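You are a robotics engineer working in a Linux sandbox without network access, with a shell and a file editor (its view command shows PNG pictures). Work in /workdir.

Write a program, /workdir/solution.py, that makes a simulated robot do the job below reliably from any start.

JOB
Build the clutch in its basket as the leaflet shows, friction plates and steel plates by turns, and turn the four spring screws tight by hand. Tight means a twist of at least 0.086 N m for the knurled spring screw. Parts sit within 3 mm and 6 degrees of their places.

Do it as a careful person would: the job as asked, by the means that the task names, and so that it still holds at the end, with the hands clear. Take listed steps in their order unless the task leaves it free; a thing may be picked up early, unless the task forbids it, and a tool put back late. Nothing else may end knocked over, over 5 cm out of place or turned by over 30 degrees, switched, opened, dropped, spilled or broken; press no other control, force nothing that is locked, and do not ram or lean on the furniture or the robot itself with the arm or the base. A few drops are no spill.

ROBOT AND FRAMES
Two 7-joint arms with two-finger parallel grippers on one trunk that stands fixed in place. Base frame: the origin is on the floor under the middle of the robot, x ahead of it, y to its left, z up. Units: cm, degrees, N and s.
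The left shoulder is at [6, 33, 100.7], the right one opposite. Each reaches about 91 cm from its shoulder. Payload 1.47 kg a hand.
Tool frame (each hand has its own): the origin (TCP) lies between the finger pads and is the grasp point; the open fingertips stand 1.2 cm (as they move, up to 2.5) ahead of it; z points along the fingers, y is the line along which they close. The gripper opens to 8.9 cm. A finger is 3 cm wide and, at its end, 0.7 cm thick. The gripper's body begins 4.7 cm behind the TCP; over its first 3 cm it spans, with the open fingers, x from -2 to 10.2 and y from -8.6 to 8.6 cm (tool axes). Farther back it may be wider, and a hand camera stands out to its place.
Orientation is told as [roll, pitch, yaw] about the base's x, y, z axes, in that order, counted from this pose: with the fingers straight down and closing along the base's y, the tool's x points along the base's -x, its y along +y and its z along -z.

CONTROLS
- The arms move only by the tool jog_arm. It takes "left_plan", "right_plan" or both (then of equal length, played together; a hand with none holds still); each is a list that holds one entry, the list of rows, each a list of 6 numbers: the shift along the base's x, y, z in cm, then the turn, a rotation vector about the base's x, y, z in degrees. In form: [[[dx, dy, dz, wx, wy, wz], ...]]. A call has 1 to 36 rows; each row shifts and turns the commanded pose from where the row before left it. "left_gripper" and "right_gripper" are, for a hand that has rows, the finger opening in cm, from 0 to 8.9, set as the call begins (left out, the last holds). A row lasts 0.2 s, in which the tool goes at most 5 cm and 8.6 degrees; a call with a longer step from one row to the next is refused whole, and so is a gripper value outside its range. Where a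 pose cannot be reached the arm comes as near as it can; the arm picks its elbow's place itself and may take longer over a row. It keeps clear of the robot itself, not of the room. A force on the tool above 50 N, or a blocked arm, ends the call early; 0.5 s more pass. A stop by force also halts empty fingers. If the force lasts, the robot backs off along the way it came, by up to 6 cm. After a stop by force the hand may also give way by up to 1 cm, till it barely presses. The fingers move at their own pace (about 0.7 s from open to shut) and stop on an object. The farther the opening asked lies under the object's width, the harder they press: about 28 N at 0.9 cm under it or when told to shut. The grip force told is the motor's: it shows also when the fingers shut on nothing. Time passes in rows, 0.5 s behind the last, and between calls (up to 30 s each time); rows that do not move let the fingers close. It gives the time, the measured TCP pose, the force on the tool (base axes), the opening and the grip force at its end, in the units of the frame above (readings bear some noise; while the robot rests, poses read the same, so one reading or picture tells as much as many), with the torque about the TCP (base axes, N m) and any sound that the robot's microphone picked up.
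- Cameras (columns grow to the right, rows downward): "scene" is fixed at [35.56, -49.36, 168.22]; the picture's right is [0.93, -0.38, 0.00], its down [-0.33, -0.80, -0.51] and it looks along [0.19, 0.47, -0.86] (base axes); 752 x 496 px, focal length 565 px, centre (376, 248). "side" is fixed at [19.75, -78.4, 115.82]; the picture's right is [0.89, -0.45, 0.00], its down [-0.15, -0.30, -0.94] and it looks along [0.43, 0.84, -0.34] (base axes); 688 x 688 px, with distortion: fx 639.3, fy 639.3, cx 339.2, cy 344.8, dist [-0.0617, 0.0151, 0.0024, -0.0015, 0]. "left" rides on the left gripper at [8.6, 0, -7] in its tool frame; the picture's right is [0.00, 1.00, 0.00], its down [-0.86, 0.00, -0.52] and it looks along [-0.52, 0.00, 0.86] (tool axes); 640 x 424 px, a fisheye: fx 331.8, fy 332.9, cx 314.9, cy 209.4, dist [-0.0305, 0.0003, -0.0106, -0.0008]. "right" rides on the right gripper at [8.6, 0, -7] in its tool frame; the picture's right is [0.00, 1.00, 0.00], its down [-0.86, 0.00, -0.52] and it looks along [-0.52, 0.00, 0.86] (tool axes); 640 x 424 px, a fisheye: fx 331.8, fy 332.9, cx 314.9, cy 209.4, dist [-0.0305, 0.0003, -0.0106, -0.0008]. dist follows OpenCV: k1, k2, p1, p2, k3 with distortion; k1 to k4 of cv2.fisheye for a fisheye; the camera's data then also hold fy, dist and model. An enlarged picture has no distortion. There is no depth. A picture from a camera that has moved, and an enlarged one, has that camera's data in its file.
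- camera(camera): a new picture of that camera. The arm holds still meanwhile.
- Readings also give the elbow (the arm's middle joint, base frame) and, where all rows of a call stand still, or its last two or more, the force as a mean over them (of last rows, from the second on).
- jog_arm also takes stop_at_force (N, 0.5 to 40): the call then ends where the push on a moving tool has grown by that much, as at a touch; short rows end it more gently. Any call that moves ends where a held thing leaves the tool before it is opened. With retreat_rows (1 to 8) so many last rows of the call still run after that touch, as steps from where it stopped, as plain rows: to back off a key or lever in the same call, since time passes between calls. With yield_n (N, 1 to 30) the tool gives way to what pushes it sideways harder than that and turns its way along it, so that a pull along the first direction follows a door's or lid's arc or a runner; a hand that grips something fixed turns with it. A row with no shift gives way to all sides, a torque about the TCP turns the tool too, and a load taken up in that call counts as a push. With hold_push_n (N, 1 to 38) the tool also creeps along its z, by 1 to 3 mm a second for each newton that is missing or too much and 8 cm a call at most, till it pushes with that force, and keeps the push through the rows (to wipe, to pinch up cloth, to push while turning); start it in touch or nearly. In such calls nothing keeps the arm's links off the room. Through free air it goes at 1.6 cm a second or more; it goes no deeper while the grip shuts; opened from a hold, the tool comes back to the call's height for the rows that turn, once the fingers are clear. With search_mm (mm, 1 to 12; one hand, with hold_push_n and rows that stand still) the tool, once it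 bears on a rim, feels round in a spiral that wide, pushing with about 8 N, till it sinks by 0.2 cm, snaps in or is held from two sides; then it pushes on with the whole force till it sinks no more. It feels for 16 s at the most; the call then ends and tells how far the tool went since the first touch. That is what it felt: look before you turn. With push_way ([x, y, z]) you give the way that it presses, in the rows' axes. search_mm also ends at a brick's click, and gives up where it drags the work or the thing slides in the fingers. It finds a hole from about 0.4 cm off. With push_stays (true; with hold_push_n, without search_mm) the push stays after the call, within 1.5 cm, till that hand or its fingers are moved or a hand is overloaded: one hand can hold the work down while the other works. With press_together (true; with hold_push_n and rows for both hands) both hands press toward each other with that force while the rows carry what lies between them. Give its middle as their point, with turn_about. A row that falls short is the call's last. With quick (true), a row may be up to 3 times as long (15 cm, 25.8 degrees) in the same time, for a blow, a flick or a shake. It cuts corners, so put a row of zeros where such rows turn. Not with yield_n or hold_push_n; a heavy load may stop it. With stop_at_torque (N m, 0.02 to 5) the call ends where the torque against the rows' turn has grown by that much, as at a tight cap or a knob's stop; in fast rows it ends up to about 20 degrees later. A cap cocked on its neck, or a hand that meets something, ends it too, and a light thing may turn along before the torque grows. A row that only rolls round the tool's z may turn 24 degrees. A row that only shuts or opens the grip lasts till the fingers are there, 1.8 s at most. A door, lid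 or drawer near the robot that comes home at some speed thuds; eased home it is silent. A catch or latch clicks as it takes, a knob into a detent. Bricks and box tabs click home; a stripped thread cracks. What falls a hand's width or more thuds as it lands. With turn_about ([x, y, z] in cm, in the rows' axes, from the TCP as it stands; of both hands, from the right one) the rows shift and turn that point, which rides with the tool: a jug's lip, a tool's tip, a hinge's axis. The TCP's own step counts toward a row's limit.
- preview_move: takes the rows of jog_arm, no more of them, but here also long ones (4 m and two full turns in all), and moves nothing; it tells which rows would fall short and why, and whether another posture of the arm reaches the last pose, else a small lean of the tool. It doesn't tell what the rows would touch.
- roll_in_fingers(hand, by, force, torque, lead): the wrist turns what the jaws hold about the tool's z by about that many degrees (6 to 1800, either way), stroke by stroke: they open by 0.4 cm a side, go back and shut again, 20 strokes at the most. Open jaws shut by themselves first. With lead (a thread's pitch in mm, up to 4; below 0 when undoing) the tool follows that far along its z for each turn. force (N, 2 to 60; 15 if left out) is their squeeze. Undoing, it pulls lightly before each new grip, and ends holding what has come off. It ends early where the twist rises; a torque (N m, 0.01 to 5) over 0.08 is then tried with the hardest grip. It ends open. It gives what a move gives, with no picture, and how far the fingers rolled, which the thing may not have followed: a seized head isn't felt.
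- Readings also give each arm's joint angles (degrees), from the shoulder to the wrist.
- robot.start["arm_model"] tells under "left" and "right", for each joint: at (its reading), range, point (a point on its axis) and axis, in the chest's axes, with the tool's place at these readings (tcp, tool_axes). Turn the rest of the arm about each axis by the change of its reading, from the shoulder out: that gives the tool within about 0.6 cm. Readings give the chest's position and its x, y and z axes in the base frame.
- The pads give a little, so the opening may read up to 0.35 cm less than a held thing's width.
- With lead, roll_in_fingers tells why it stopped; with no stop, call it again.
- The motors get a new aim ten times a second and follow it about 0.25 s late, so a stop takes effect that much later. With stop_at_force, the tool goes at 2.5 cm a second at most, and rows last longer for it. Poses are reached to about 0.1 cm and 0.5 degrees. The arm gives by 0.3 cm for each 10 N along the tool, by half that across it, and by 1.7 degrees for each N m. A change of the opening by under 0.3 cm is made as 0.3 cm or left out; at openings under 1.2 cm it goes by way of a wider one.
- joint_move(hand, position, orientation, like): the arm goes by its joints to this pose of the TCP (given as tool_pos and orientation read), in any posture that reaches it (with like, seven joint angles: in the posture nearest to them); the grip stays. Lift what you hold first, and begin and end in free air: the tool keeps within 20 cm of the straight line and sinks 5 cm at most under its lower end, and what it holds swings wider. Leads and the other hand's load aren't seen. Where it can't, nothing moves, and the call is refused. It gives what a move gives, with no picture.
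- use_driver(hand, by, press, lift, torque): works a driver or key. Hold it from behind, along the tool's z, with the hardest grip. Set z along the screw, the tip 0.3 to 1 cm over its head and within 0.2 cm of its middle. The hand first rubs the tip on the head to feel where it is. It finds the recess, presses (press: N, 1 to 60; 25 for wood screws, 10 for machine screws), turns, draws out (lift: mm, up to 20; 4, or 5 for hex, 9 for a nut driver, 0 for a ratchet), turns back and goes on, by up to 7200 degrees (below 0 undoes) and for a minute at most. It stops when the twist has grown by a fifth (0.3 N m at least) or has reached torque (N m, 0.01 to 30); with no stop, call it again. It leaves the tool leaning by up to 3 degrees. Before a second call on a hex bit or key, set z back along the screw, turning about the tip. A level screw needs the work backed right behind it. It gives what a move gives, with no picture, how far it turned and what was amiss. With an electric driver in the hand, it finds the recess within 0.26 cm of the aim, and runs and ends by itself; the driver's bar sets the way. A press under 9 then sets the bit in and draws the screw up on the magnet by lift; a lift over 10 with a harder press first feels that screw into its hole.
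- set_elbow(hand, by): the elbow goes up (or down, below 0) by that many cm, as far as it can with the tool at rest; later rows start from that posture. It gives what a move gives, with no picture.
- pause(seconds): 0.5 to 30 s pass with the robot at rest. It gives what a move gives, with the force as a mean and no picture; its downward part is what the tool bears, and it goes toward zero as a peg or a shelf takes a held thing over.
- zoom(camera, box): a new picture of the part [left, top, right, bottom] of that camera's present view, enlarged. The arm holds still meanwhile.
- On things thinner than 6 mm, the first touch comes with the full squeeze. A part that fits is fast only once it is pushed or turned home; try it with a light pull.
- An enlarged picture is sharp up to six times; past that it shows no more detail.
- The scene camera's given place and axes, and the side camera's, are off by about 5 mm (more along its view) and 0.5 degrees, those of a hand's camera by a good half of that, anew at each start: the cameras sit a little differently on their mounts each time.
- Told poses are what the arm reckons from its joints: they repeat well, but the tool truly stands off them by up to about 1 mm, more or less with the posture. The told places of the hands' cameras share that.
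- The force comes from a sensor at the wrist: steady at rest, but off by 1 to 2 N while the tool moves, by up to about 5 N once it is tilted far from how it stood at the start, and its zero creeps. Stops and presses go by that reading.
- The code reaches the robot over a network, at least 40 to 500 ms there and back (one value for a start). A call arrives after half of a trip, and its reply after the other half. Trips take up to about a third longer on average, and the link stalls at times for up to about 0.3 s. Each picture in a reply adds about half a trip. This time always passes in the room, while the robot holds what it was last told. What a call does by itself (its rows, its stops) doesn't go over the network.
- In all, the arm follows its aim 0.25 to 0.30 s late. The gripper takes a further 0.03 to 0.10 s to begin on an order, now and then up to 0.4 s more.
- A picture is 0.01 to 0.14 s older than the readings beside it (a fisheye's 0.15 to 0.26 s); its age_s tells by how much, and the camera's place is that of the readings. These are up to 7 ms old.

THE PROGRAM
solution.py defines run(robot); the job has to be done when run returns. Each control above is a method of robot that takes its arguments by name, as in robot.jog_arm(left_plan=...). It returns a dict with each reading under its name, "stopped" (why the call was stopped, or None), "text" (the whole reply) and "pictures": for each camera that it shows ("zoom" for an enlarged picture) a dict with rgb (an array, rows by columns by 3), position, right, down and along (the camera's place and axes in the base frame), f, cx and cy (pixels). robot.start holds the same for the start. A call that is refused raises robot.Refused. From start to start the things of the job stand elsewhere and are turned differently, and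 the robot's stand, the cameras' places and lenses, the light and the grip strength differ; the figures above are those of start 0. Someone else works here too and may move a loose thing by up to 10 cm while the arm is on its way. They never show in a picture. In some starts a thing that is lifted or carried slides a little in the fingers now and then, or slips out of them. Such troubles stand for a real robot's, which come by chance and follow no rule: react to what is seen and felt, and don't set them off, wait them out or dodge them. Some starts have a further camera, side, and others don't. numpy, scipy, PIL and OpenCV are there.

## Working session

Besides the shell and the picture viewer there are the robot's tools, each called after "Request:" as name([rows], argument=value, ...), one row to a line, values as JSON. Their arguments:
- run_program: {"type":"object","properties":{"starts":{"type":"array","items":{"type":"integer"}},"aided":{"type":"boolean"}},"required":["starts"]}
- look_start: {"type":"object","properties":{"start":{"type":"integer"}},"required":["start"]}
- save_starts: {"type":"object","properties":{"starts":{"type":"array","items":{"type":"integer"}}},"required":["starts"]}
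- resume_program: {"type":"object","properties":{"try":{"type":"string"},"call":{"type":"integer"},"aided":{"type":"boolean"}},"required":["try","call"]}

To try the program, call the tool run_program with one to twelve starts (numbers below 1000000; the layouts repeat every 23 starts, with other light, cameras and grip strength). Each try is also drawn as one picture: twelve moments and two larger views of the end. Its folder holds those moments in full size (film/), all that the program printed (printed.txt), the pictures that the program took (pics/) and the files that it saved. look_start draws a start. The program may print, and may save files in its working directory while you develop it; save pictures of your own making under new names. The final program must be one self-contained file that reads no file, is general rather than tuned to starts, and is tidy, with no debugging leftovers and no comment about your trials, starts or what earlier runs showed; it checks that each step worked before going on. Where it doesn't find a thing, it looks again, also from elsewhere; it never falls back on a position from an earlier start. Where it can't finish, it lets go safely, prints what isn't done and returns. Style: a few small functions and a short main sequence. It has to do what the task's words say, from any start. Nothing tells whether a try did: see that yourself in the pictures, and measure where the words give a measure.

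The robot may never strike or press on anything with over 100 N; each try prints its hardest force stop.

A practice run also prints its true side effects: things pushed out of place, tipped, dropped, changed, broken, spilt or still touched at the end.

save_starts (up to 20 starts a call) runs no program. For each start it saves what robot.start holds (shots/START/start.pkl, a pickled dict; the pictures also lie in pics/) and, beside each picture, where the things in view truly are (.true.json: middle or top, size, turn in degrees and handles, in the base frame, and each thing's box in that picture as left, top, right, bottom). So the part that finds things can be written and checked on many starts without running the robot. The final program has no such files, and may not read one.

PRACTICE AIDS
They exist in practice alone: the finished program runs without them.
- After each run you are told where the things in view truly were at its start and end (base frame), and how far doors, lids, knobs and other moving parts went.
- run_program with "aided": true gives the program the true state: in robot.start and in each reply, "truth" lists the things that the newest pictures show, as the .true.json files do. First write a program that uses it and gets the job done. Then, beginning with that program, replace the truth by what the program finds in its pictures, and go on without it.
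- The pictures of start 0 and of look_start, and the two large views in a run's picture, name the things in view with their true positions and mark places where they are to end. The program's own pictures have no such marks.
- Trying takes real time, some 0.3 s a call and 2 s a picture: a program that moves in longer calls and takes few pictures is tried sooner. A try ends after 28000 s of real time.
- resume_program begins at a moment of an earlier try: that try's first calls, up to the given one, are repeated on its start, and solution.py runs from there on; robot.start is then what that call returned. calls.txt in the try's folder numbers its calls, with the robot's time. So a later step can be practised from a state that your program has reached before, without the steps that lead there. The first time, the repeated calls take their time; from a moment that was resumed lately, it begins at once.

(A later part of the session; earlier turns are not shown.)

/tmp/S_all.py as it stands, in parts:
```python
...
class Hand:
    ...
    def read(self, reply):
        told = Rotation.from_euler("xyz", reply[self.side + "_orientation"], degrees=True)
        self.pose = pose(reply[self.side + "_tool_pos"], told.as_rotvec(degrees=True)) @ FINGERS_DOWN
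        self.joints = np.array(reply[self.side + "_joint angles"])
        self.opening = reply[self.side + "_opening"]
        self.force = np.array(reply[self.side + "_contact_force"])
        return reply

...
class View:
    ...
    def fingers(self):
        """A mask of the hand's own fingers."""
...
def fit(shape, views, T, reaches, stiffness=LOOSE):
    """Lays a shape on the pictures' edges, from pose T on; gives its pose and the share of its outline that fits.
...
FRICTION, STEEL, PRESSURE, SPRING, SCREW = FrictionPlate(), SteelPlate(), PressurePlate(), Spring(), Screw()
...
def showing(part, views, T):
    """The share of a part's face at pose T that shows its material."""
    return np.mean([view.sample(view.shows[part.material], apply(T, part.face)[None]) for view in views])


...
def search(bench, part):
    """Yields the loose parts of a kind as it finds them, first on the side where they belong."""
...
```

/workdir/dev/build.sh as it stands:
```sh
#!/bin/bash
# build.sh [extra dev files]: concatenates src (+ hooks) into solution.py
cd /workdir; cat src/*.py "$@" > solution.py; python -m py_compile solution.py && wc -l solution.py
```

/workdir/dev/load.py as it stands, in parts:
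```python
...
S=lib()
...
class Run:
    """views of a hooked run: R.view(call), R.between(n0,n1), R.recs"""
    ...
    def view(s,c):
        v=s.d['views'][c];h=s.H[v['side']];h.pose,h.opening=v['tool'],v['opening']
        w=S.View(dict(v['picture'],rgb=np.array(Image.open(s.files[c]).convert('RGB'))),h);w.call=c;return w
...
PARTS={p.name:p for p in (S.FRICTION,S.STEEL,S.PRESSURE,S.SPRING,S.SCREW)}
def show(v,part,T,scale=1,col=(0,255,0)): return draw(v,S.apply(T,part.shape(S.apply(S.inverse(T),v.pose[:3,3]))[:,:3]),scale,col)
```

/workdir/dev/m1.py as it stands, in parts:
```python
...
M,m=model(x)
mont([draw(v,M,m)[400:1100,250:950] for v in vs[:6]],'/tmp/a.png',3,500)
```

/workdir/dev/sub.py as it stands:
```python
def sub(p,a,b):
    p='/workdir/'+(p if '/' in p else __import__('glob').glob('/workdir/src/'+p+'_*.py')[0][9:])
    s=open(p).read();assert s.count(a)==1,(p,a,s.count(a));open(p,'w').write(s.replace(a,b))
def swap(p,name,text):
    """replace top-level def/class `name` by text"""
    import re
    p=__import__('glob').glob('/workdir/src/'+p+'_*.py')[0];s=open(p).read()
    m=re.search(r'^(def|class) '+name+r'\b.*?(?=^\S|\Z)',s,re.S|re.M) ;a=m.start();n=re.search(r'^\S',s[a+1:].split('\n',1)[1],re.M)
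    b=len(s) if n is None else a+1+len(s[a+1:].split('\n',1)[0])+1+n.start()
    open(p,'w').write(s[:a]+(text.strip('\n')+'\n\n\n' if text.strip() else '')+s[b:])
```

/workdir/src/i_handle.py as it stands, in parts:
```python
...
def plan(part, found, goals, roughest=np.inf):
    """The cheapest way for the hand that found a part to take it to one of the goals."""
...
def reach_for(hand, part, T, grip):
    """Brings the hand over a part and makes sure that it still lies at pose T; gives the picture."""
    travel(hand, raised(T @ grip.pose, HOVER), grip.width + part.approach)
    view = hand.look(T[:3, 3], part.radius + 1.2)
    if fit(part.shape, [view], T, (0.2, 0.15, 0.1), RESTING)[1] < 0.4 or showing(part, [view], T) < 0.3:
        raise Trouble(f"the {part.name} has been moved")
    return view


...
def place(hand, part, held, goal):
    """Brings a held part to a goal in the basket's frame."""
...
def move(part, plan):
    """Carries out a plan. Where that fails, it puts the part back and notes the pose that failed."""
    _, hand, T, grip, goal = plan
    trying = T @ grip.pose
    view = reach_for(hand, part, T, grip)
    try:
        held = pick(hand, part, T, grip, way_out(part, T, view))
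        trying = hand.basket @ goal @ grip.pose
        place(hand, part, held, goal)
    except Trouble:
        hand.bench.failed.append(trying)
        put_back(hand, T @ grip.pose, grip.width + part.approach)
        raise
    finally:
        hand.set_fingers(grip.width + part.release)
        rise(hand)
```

View /workdir/runs/040_start79/film.png

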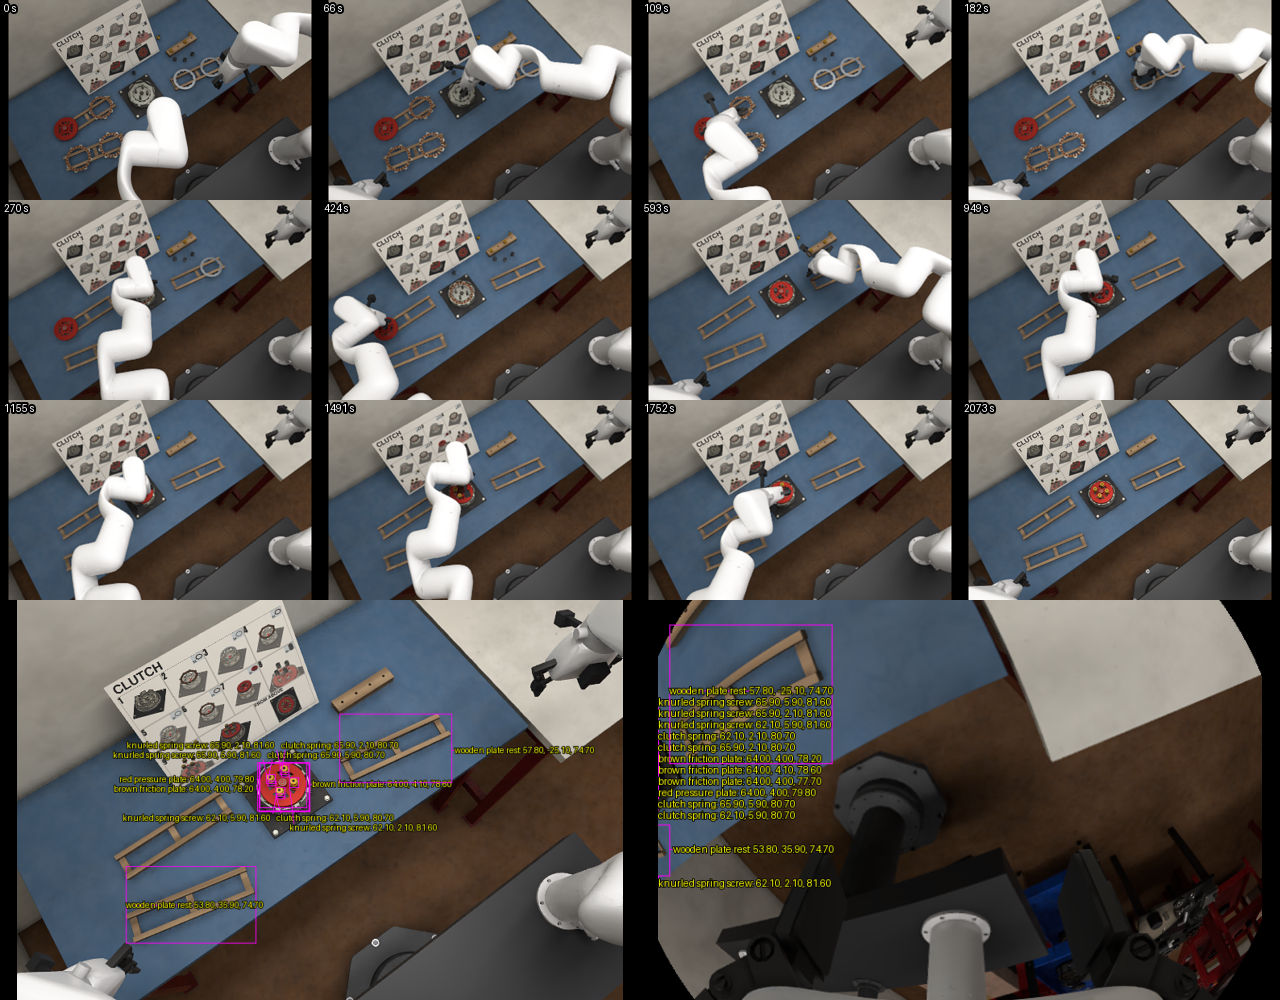

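```bash
cd /workdir && echo 68; awk -F'[][ ]' '$2>=120 && $2<=150' runs/040_start68/log.txt | cut -c1-200; echo 72;  awk -F'[][ ]' '$2>=305 && $2<=345' runs/040_start72/log.txt | cut -c1-200; echo 79; awk -F'[][ ]' '$2>=100 && $2<=125' runs/040_start79/log.txt | cut -c1-200; sed -n 108,116p runs/040_start79/calls.txt | cut -c1-200; echo;  awk -F'[][ ]' '$2>=480 && $2<=560' runs/040_start79/log.txt | cut -c1-200
```

```text
68
[125 284s] inspect r steel plate q1.00 s1.00 [46.76 -7.16 75.38] tilt 0 err [ 0.06  0.04 -0.12] true tilt 0 0.6s
[125 284s] plan r total 4.7 grip 1.0 crowd 1.5 w6.50 lean 7 goal [0.   0.   5.89] 0.4s
[127 288s]   reach_for q0.90 s0.85 [46.76 -7.16 75.38] tilt 0 err [ 0.06  0.04 -0.12] true tilt 0 out [0. 0. 0.]
[128 293s]   lower off 0.02 F [ 0.1 -0.5  0.2] j [ 38.  19.  -5. 131.  -6.  24.  40.]
[131 297s]   refit q0.67 s0.78 moved [-0.    0.02 -0.15  0.11  1.23  0.02] [46.78 -7.15 80.  ] tilt 1 err [ 0.08  0.05 -0.1 ] true tilt 0
[131 297s]   carry from [-10.65 -19.56   5.78] min [-10.65 -19.56   5.78] max [-0.13 -1.28  9.46] rows 13 first out 0
[133 302s]   refit q0.76 s0.78 moved [-0.01  0.   -0.05 -0.03 -1.46 -0.05] [58.92 14.   84.34] tilt 1 err [ 0.02  0.   -0.06] true tilt 1
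[135 306s]    jog_arm ["stopped in row 5 (right hand): the force on the tool changed by as much as was asked; the commanded pose now lies on the row's line, as far along as the tool got"]
[136 307s]    jog_arm ["stopped in row 2 (right hand): the force on the tool changed by as much as was asked; the commanded pose now lies on the row's line, as far along as the tool got"]
[136 307s]   lower off 1.78 F [-0.5 -1.2  0.7] j [42. 52.  1. 65. -6. 57. 30.]
[144 320s] inspect r steel plate q0.96 s1.00 [59.   14.08 78.4 ] tilt 0 err [-0.   -0.02 -0.  ] true tilt 0 1.2s
[148 332s] candidates friction plate [[48.0, 47.0]]
72
[305 755s] candidates spring [[57.0, 2.0], [64.0, -3.0], [70.0, 1.0], [81.0, -17.0], [69.0, 9.0]]
[309 765s] inspect r spring q0.40 s-1.00 ('NONE at', array([57.28,  2.17, 76.16])) 0.9s
[314 778s] inspect r spring q0.40 s-1.00 ('NONE at', array([70.03,  0.92, 76.16])) 1.1s
[320 791s] inspect r spring q0.64 s0.34 [ 81.48 -16.41  75.19] tilt 110 err [ 15.58 -18.51  -5.51] true tilt 0 1.2s
[320 791s] plan r none direct 0.1s
[322 799s] plan r none relay 1.1s
[324 804s] candidates spring [[69.0, 11.0], [52.0, -7.0], [67.0, 9.0], [66.0, -2.0], [55.0, -38.0]]
[329 814s] inspect r spring q0.71 s0.58 [51.63 -7.39 75.16] tilt 0 err [ 0.03 -0.09  0.06] true tilt 0 1.1s
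[329 814s] plan r total 0.7 grip 0.0 crowd 0.0 w1.75 lean 0 goal [-1.91 -1.91  7.  ] 1.3s
[331 822s]   reach_for q0.84 s1.00 [51.63 -7.39 75.16] tilt 0 err [ 0.03 -0.09  0.06] true tilt 0 out [0. 0. 0.]
[332 828s]   lower off 0.05 F [-0.3 -0.1 -0.3] j [ 35.  26.  -6. 116.   5.  38.  -0.]
[334 832s]   carry from [-10.86 -10.13   6.14] min [-10.86 -10.13   6.14] max [-2.7  -2.79 10.69] rows 8 first out 0
[337 842s]   lower off 0.09 F [ 0.1  0.3 -0.4] j [36. 46. -6. 72.  5. 63. -1.]
[344 855s] inspect r spring q0.81 s0.56 [62.07  1.92 80.76] tilt 1 err [ 0.07 -0.08  0.06] true tilt 0 1.1s
79
[101 241s] inspect l friction plate q0.96 s0.76 [55.49 43.45 75.52] tilt 0 err [-0.01  0.05  0.02] true tilt 0 0.7s
[101 241s] plan l total 1.3 grip 0.0 crowd 0.0 w6.72 lean 0 goal [0.  0.  5.6] 0.6s
[103 246s]   reach_for q0.88 s0.76 [55.49 43.45 75.52] tilt 0 err [-0.01  0.05  0.02] true tilt 0 out [0. 0. 0.]
[104 251s]   lower off 0.06 F [-0.5  0.2 -0.3] j [-27.  25.  15. 120. -10.  36. -15.]
[107 256s]   refit q0.70 s0.66 moved [ 0.01 -0.14 -0.1  -0.44  1.5   0.11] [55.59 43.54 80.12] tilt 2 err [ 0.09  0.14 -0.18] true tilt 0
[107 256s]   carry from [-6.76 37.31  5.82] min [-6.76  3.11  5.82] max [ 1.36 37.31  9.09] rows 13 first out 0
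[110 262s]   refit q0.79 s0.67 moved [-0.02  0.02 -0.11 -0.27 -2.14 -0.43] [63.97  3.99 84.05] tilt 2 err [ 0.07  0.09 -0.05] true tilt 2
[112 268s]   lower off 0.19 F [-1.7  0.6  2.2] j [21. 44.  9. 80. -8. 55. 16.]
[113 270s]    jog_arm ['stopped in row 1 (left hand): the held thing left the tool; the commanded pose is now the measured one']
[120 282s] inspect l friction plate q0.83 s0.74 [63.95  4.01 78.2 ] tilt 0 err [-0.05  0.01  0.  ] true tilt 0 1.1s
[123 293s] candidates steel plate [[57.0, -33.0]]
108 260.5 s jog_arm
109 261.7 s set_elbow
110 262.0 s zoom
111 264.4 s jog_arm
112 268.3 s jog_arm
113 270.0 s jog_arm
114 273.0 s jog_arm
115 276.2 s jog_arm
116 276.4 s zoom

[480 1566s]    roll_in_fingers ['fingers rolled: 1028.0', 'strokes: 8', 'stopped: the twist at the wrist rose to the torque asked for']
[481 1578s]    roll_in_fingers ['fingers rolled: 1.0', 'strokes: 2', 'stopped: the twist at the wrist rose to the torque asked for']
[488 1593s] inspect l screw q0.76 s0.65 [65.92  2.08 81.6 ] tilt 1 err [ 0.02 -0.02 -0.  ] true tilt 0 2.0s
[494 1606s] inspect l spring q0.73 s0.33 [62.15  2.09 80.75] tilt 1 err [ 0.05 -0.01  0.05] true tilt 0 1.3s
[497 1617s] candidates screw [[78.0, -36.0]]
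[503 1629s] inspect r screw q0.85 s0.77 [ 78.64 -36.2   74.99] tilt 97 err [ 0.04 -0.   -0.01] true tilt 98 2.1s
[503 1629s] plan r total 23.5 grip 1.0 crowd 19.5 w1.68 lean 90 goal [-1.91 -1.91  8.5 ] 0.5s
[505 1636s] plan r total 6.5 grip 4.9 crowd 0.5 w1.95 lean 76 goal [ -7.96 -54.75   0.97] 2.7s
[507 1646s] reach_for TROUBLE the screw has been moved
[511 1656s] inspect r screw q0.53 s0.00 ('NONE at', array([62.12,  2.05, 82.49])) 1.0s
[519 1679s] inspect l screw q0.53 s0.00 ('NONE at', array([62.07,  2.1 , 82.48])) 2.2s
[523 1691s] candidates screw [[78.0, -36.0]]
[529 1702s] inspect r screw q0.85 s0.76 [ 78.64 -36.2   74.97] tilt 97 err [ 0.04  0.   -0.03] true tilt 98 2.1s
[529 1702s] plan r total 23.6 grip 1.0 crowd 19.5 w1.68 lean 90 goal [-1.91 -1.91  8.5 ] 0.5s
[531 1710s] plan r total 6.6 grip 4.9 crowd 0.5 w1.95 lean 76 goal [ -7.56 -54.75   0.97] 3.0s
[533 1720s] reach_for TROUBLE the screw has been moved
[537 1730s] inspect r screw q0.54 s0.00 ('NONE at', array([62.12,  2.05, 82.49])) 1.0s
[545 1753s] inspect l screw q0.56 s0.00 ('NONE at', array([62.07,  2.1 , 82.48])) 2.1s
[549 1766s] candidates screw [[78.0, -36.0]]
[555 1777s] inspect r screw q0.82 s0.76 [ 78.63 -36.21  74.98] tilt 97 err [ 0.03 -0.01 -0.02] true tilt 98 1.9s
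[555 1777s] plan r total 23.9 grip 1.0 crowd 19.5 w1.68 lean 90 goal [-1.91 -1.91  8.5 ] 0.4s
[557 1784s] plan r total 6.6 grip 4.5 crowd 0.0 w1.95 lean 90 goal [ -7.56 -54.75   0.97] 2.5s
[559 1793s]   reach_for q0.80 s0.92 [ 78.63 -36.21  74.98] tilt 97 err [ 0.03 -0.01 -0.02] true tilt 98 out [0. 0. 0.]
[560 1799s]   lower off 0.07 F [ 1.1 -0.1  0.1] j [-2. 61. -4. 59. 10. 52. 12.]
```

```bash
cd /workdir && cat dev/load.py && dev/py - <<'E'
import sys; sys.path.insert(0,'dev')
from load import *
r=Run('040_start79')
print([x for x in r.recs if x[0].startswith('reach_for')])
E
```

```text
import pickle,sys,glob,types,numpy as np
sys.path.insert(0,'/workdir/dev')
def lib():
    src=''.join(open(f).read() for f in sorted(glob.glob('/workdir/src/*.py')))
    m=types.ModuleType('S');open('/tmp/S_all.py','w').write(src);exec(compile(src,'/tmp/S_all.py','exec'),m.__dict__);return m
S=lib()
class FakeRobot:
    def __init__(s,start): s.start=start
    class Refused(Exception): pass
BENCH=S.Bench()
def load(i):
    d=pickle.load(open(f'/workdir/keep/data/{i}.pkl','rb'))
    r=FakeRobot(d['start']);H={k:S.Hand(r,k,BENCH) for k in('left','right')};V=[]
    for v in d['views']:
        h=H[v['side']];h.pose=v['tool'];h.opening=v['opening'];w=S.View(v['picture'],h);w.tag=v['tag'];w.info=v['info'];w.side=v['side'];V.append(w)
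    return d,H,V
PAL={'table':(40,60,140),'dark':(255,0,255),'gold':(255,255,0),'flat':(160,130,90),'red':(255,0,0),'lining':(0,200,0),'steel':(230,230,230)}
def classes(v):
    im=np.zeros_like(v.rgb)
    for k,c in PAL.items(): im[v.shows[k]]=c
    return im
np.set_printoptions(precision=2,suppress=True,linewidth=170)
import cv2
TR={0:(64,4),6:(64,-1),7:(44,9),13:(64,14),16:(64,4),20:(39,14)}
def cal(i):
    d,H,V=load(i)
    for k in H: S.calibrate(H[k],[v for v in V if v.side==k and v.tag=='basket'],S.pose([*TR[i],74]))
    return d,H,V
def draw(v,P,scale=1.5,col=(0,255,0)):
    im=cv2.resize((255*(v.rgb/255)**.7).astype('uint8'),None,fx=scale,fy=scale,interpolation=cv2.INTER_CUBIC)
    for u in (v.project(P)+.5)*scale-.5: cv2.circle(im,(int(u[0]*8),int(u[1]*8)),8,col,-1,cv2.LINE_AA,3)
    return im
def rimpts(rims,T): return S.apply(T,np.vstack([S.arc(r,np.arange(0,360,10),S.Z*z)[:,:3] for z,r in rims]))
from PIL import Image
import os
class Run:
    """views of a hooked run: R.view(call), R.between(n0,n1), R.recs"""
    def __init__(s,name):
        s.dir=name if os.path.isdir(name) else '/workdir/runs/'+name
        d=s.d=pickle.load(open(s.dir+'/recs.pkl','rb'));s.recs=d['recs']
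        import json
        st=dict(d['model']);st['pictures']={k:dict(json.load(open(f'{s.dir}/pics/000_{k}.json')),rgb=np.array(Image.open(f'{s.dir}/pics/000_{k}.png').convert('RGB'))) for k in('left','right')}
        s.bench=S.Bench();s.robot=FakeRobot(st);s.H={k:S.Hand(s.robot,k,s.bench) for k in('left','right')};s.bench.hands=list(s.H.values())
        if d['leaflet'] is not None: s.bench.leaflet=d['leaflet']
        for k,h in s.H.items():
            if d[k]: h.camera,h.basket=d[k].get('camera',h.camera),d[k]['basket']
        s.calls=sorted(c for c in d['views'] if c>0);s.files=dict(zip(s.calls,[f for f in sorted(glob.glob(s.dir+'/pics/*.png'),key=lambda f:int(os.path.basename(f).split('_')[0])) if '/000_' not in f]))
    def view(s,c):
        v=s.d['views'][c];h=s.H[v['side']];h.pose,h.opening=v['tool'],v['opening']
        w=S.View(dict(v['picture'],rgb=np.array(Image.open(s.files[c]).convert('RGB'))),h);w.call=c;return w
    def between(s,a,b): return [s.view(c) for c in s.calls if a<c<=b]
PARTS={p.name:p for p in (S.FRICTION,S.STEEL,S.PRESSURE,S.SPRING,S.SCREW)}
def show(v,part,T,scale=1,col=(0,255,0)): return draw(v,S.apply(T,part.shape(S.apply(S.inverse(T),v.pose[:3,3]))[:,:3]),scale,col)
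[('reach_for!', 505, 507, [array([[ -0.11,   0.36,  -0.93,  78.45],
       [  0.06,   0.93,   0.36, -36.13],
       [  0.99,  -0.02,  -0.13,  74.97],
       [  0.  ,   0.  ,   0.  ,   1.  ]])]), ('reach_for!', 531, 533, [array([[ -0.11,   0.37,  -0.92,  78.45],
       [  0.06,   0.93,   0.36, -36.13],
       [  0.99,  -0.02,  -0.13,  74.95],
       [  0.  ,   0.  ,   0.  ,   1.  ]])])]
```

```bash
cd /workdir && dev/py - <<'E'
import sys; sys.path.insert(0,'dev')
from load import *
r=Run('040_start79')
ims=[]
for x in r.recs:
    if x[0]=='reach_for!':
        v=r.view(x[2]);T=x[3][0]
        print(S.fit(S.SCREW.shape,[v],T,(0.2,.15,.1),S.RESTING)[1],S.showing(S.SCREW,[v],T), v.opening)
        im=show(v,S.SCREW,T); ims.append(cv2.resize(im,(500,500)))
        ims.append(cv2.resize(v.fingers().astype('uint8')[...,None].repeat(3,2)*255,(500,500)))
Image.fromarray(np.hstack(ims)).save('/tmp/a.png')
E
```

```text
0.3467741935483871 0.44444445 3.0
0.336 0.38986546 2.91
```

View /tmp/a.png

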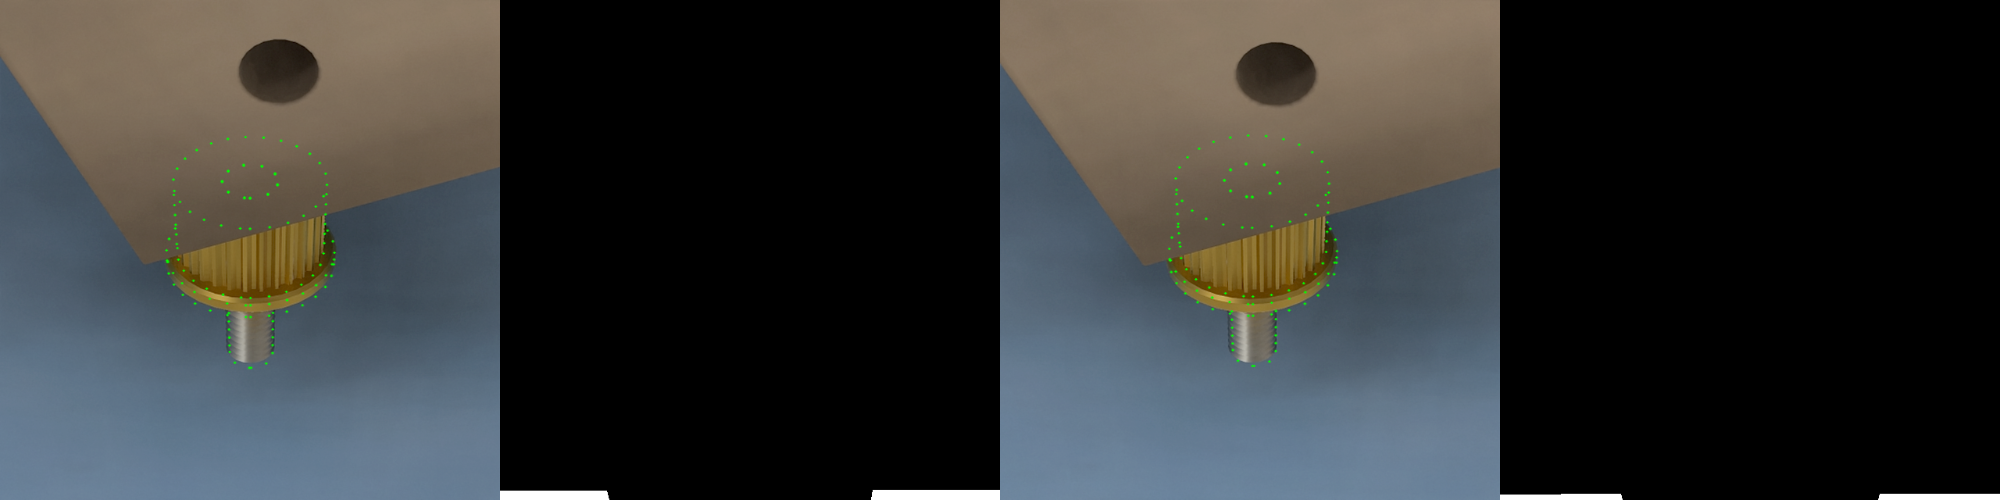

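```bash
cd /workdir && dev/py - <<'E'
import sys; sys.path.insert(0,'dev')
from load import *
import re
low=[]
for d in sorted(glob.glob('runs/03[3-8]_*')+glob.glob('runs/040_*')):
    if not os.path.exists(d+'/recs.pkl') or not os.path.exists(d+'/pics/000_left.png'): continue
    log=open(d+'/log.txt').read()
    for m in re.finditer(r'reach_for q([\d.]+) s([\d.]+)',log):
        if float(m[1])<0.6 or float(m[2])<0.45: low.append((d[5:],float(m[1]),float(m[2])))
    if 'has been moved' not in log: continue
    r=Run(d)
    for x in r.recs:
        if x[0]=='reach_for!' and x[2] in r.files:
            m=re.search(r'\[%d \d+s\] reach_for TROUBLE the (.*) has been moved'%x[2],log)
            if not m: continue
            part=PARTS[m[1]];v=r.view(x[2]);T=x[3][0]
            tr=[t for t in r.d['views'][x[2]]['truth'] if m[1] in t['name'] and 'block' not in t['name'] and (m[1]=='screw' or 'screw' not in t['name']) and 'centre' in t]
            dist=min([np.linalg.norm(np.array(t['centre'])-T[:3,3]) for t in tr],default=-1)
            print(d[5:],x[2],m[1],'q %.2f s %.2f nearest true %.1f'%(S.fit(part.shape,[v],T,(0.2,.15,.1),S.RESTING)[1],S.showing(part,[v],T),dist))
print(low)
E
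```

```text
033_start26 180 pressure plate q 0.07 s 0.12 nearest true 9.7
033_start27 210 spring q 0.05 s 0.00 nearest true 4.4
033_start42 177 pressure plate q 0.16 s 0.29 nearest true 5.9
034_start30 260 spring q 0.00 s 0.00 nearest true 6.5
034_start34 284 spring q 0.00 s 0.00 nearest true 8.0
037_start51 502 screw q 0.02 s 0.00 nearest true 7.9
037_start57 231 spring q 0.00 s 0.00 nearest true 7.6
038_start57 380 screw q 0.00 s 0.00 nearest true 8.2
038_start62 247 spring q 0.00 s 0.00 nearest true 5.6
038_start64 451 screw q 0.00 s 0.00 nearest true 6.3
040_start68 281 spring q 0.00 s 0.00 nearest true 8.2
040_start70 203 spring q 0.00 s 0.00 nearest true 5.1
040_start73 446 screw q 0.09 s 0.00 nearest true 9.2
040_start79 507 screw q 0.35 s 0.44 nearest true 0.2
040_start79 533 screw q 0.34 s 0.39 nearest true 0.2
[('034_start45', 0.51, 0.72), ('034_start45', 0.53, 0.75), ('038_start47', 0.56, 0.69), ('038_start58', 0.58, 0.68), ('038_start60', 0.51, 0.79), ('038_start60', 0.52, 0.77), ('040_start70', 0.57, 0.64)]
```

```bash
cd /workdir && dev/py - <<'E'
import sys; sys.path.insert(0,'dev')
from sub import *
sub('i','RESTING)[1] < 0.4 or showing(part, [view], T) < 0.3:','RESTING)[1] < 0.27 or showing(part, [view], T) < 0.2:')
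sub('i','''    trying = T @ grip.pose
    view = reach_for(hand, part, T, grip)
''','''    failed = hand.bench.failed
    failed.append(T @ grip.pose)
    view = reach_for(hand, part, T, grip)
''')
sub('i','''        trying = hand.basket @ goal @ grip.pose
        place(hand, part, held, goal)
    except Trouble:
        hand.bench.failed.append(trying)
''','''        failed[-1] = hand.basket @ goal @ grip.pose
        place(hand, part, held, goal)
        failed.pop()
    except Trouble:
''')
sub('i','"""Carries out a plan. Where that fails, it puts the part back and notes the pose that failed."""','"""Carries out a plan; each pose counts as failed till its step is done. On trouble it puts the part back."""')
E
sed -n '/^def move/,/^# ---/p' src/i_handle.py; dev/build.sh; awk 'length>120' solution.py | wc -l; grep -n -i "start \|trial\|run \|debug\|truth\|open(" solution.py
```

```text
def move(part, plan):
    """Carries out a plan; each pose counts as failed till its step is done. On trouble it puts the part back."""
    _, hand, T, grip, goal = plan
    failed = hand.bench.failed
    failed.append(T @ grip.pose)
    view = reach_for(hand, part, T, grip)
    try:
        held = pick(hand, part, T, grip, way_out(part, T, view))
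        failed[-1] = hand.basket @ goal @ grip.pose
        place(hand, part, held, goal)
        failed.pop()
    except Trouble:
        put_back(hand, T @ grip.pose, grip.width + part.approach)
        raise
    finally:
        hand.set_fingers(grip.width + part.release)
        rise(hand)


1301 solution.py
0
385:        return np.r_[edge_misses(start @ pose(step[:3], step[3:]), views, edges), np.tile(step * stiffness, 20)]
393:        T = start @ pose(step[:3], step[3:])
398:    """How far the pictures' edges run along a shape's outline at pose T (up to 1) or across it (down to -1)."""
750:    if start is None or abs(start[6] - hand.joints[6]) > 90:
751:        start = hand.joints
756:        way = [hand.chain(start + change * s + detour * min(1, 4 * s, 4 - 4 * s)) for s in np.linspace(0, 1, count)]
```

```bash
cd /workdir && ls runs keep/runs shots | grep -o '[0-9]*$' | sort -n | uniq | tail -5; md5sum solution.py; cp solution.py keep/final_041.py
```

```text
75
76
77
78
79
599d37168fbd6bd37768af87856de326  solution.py
```

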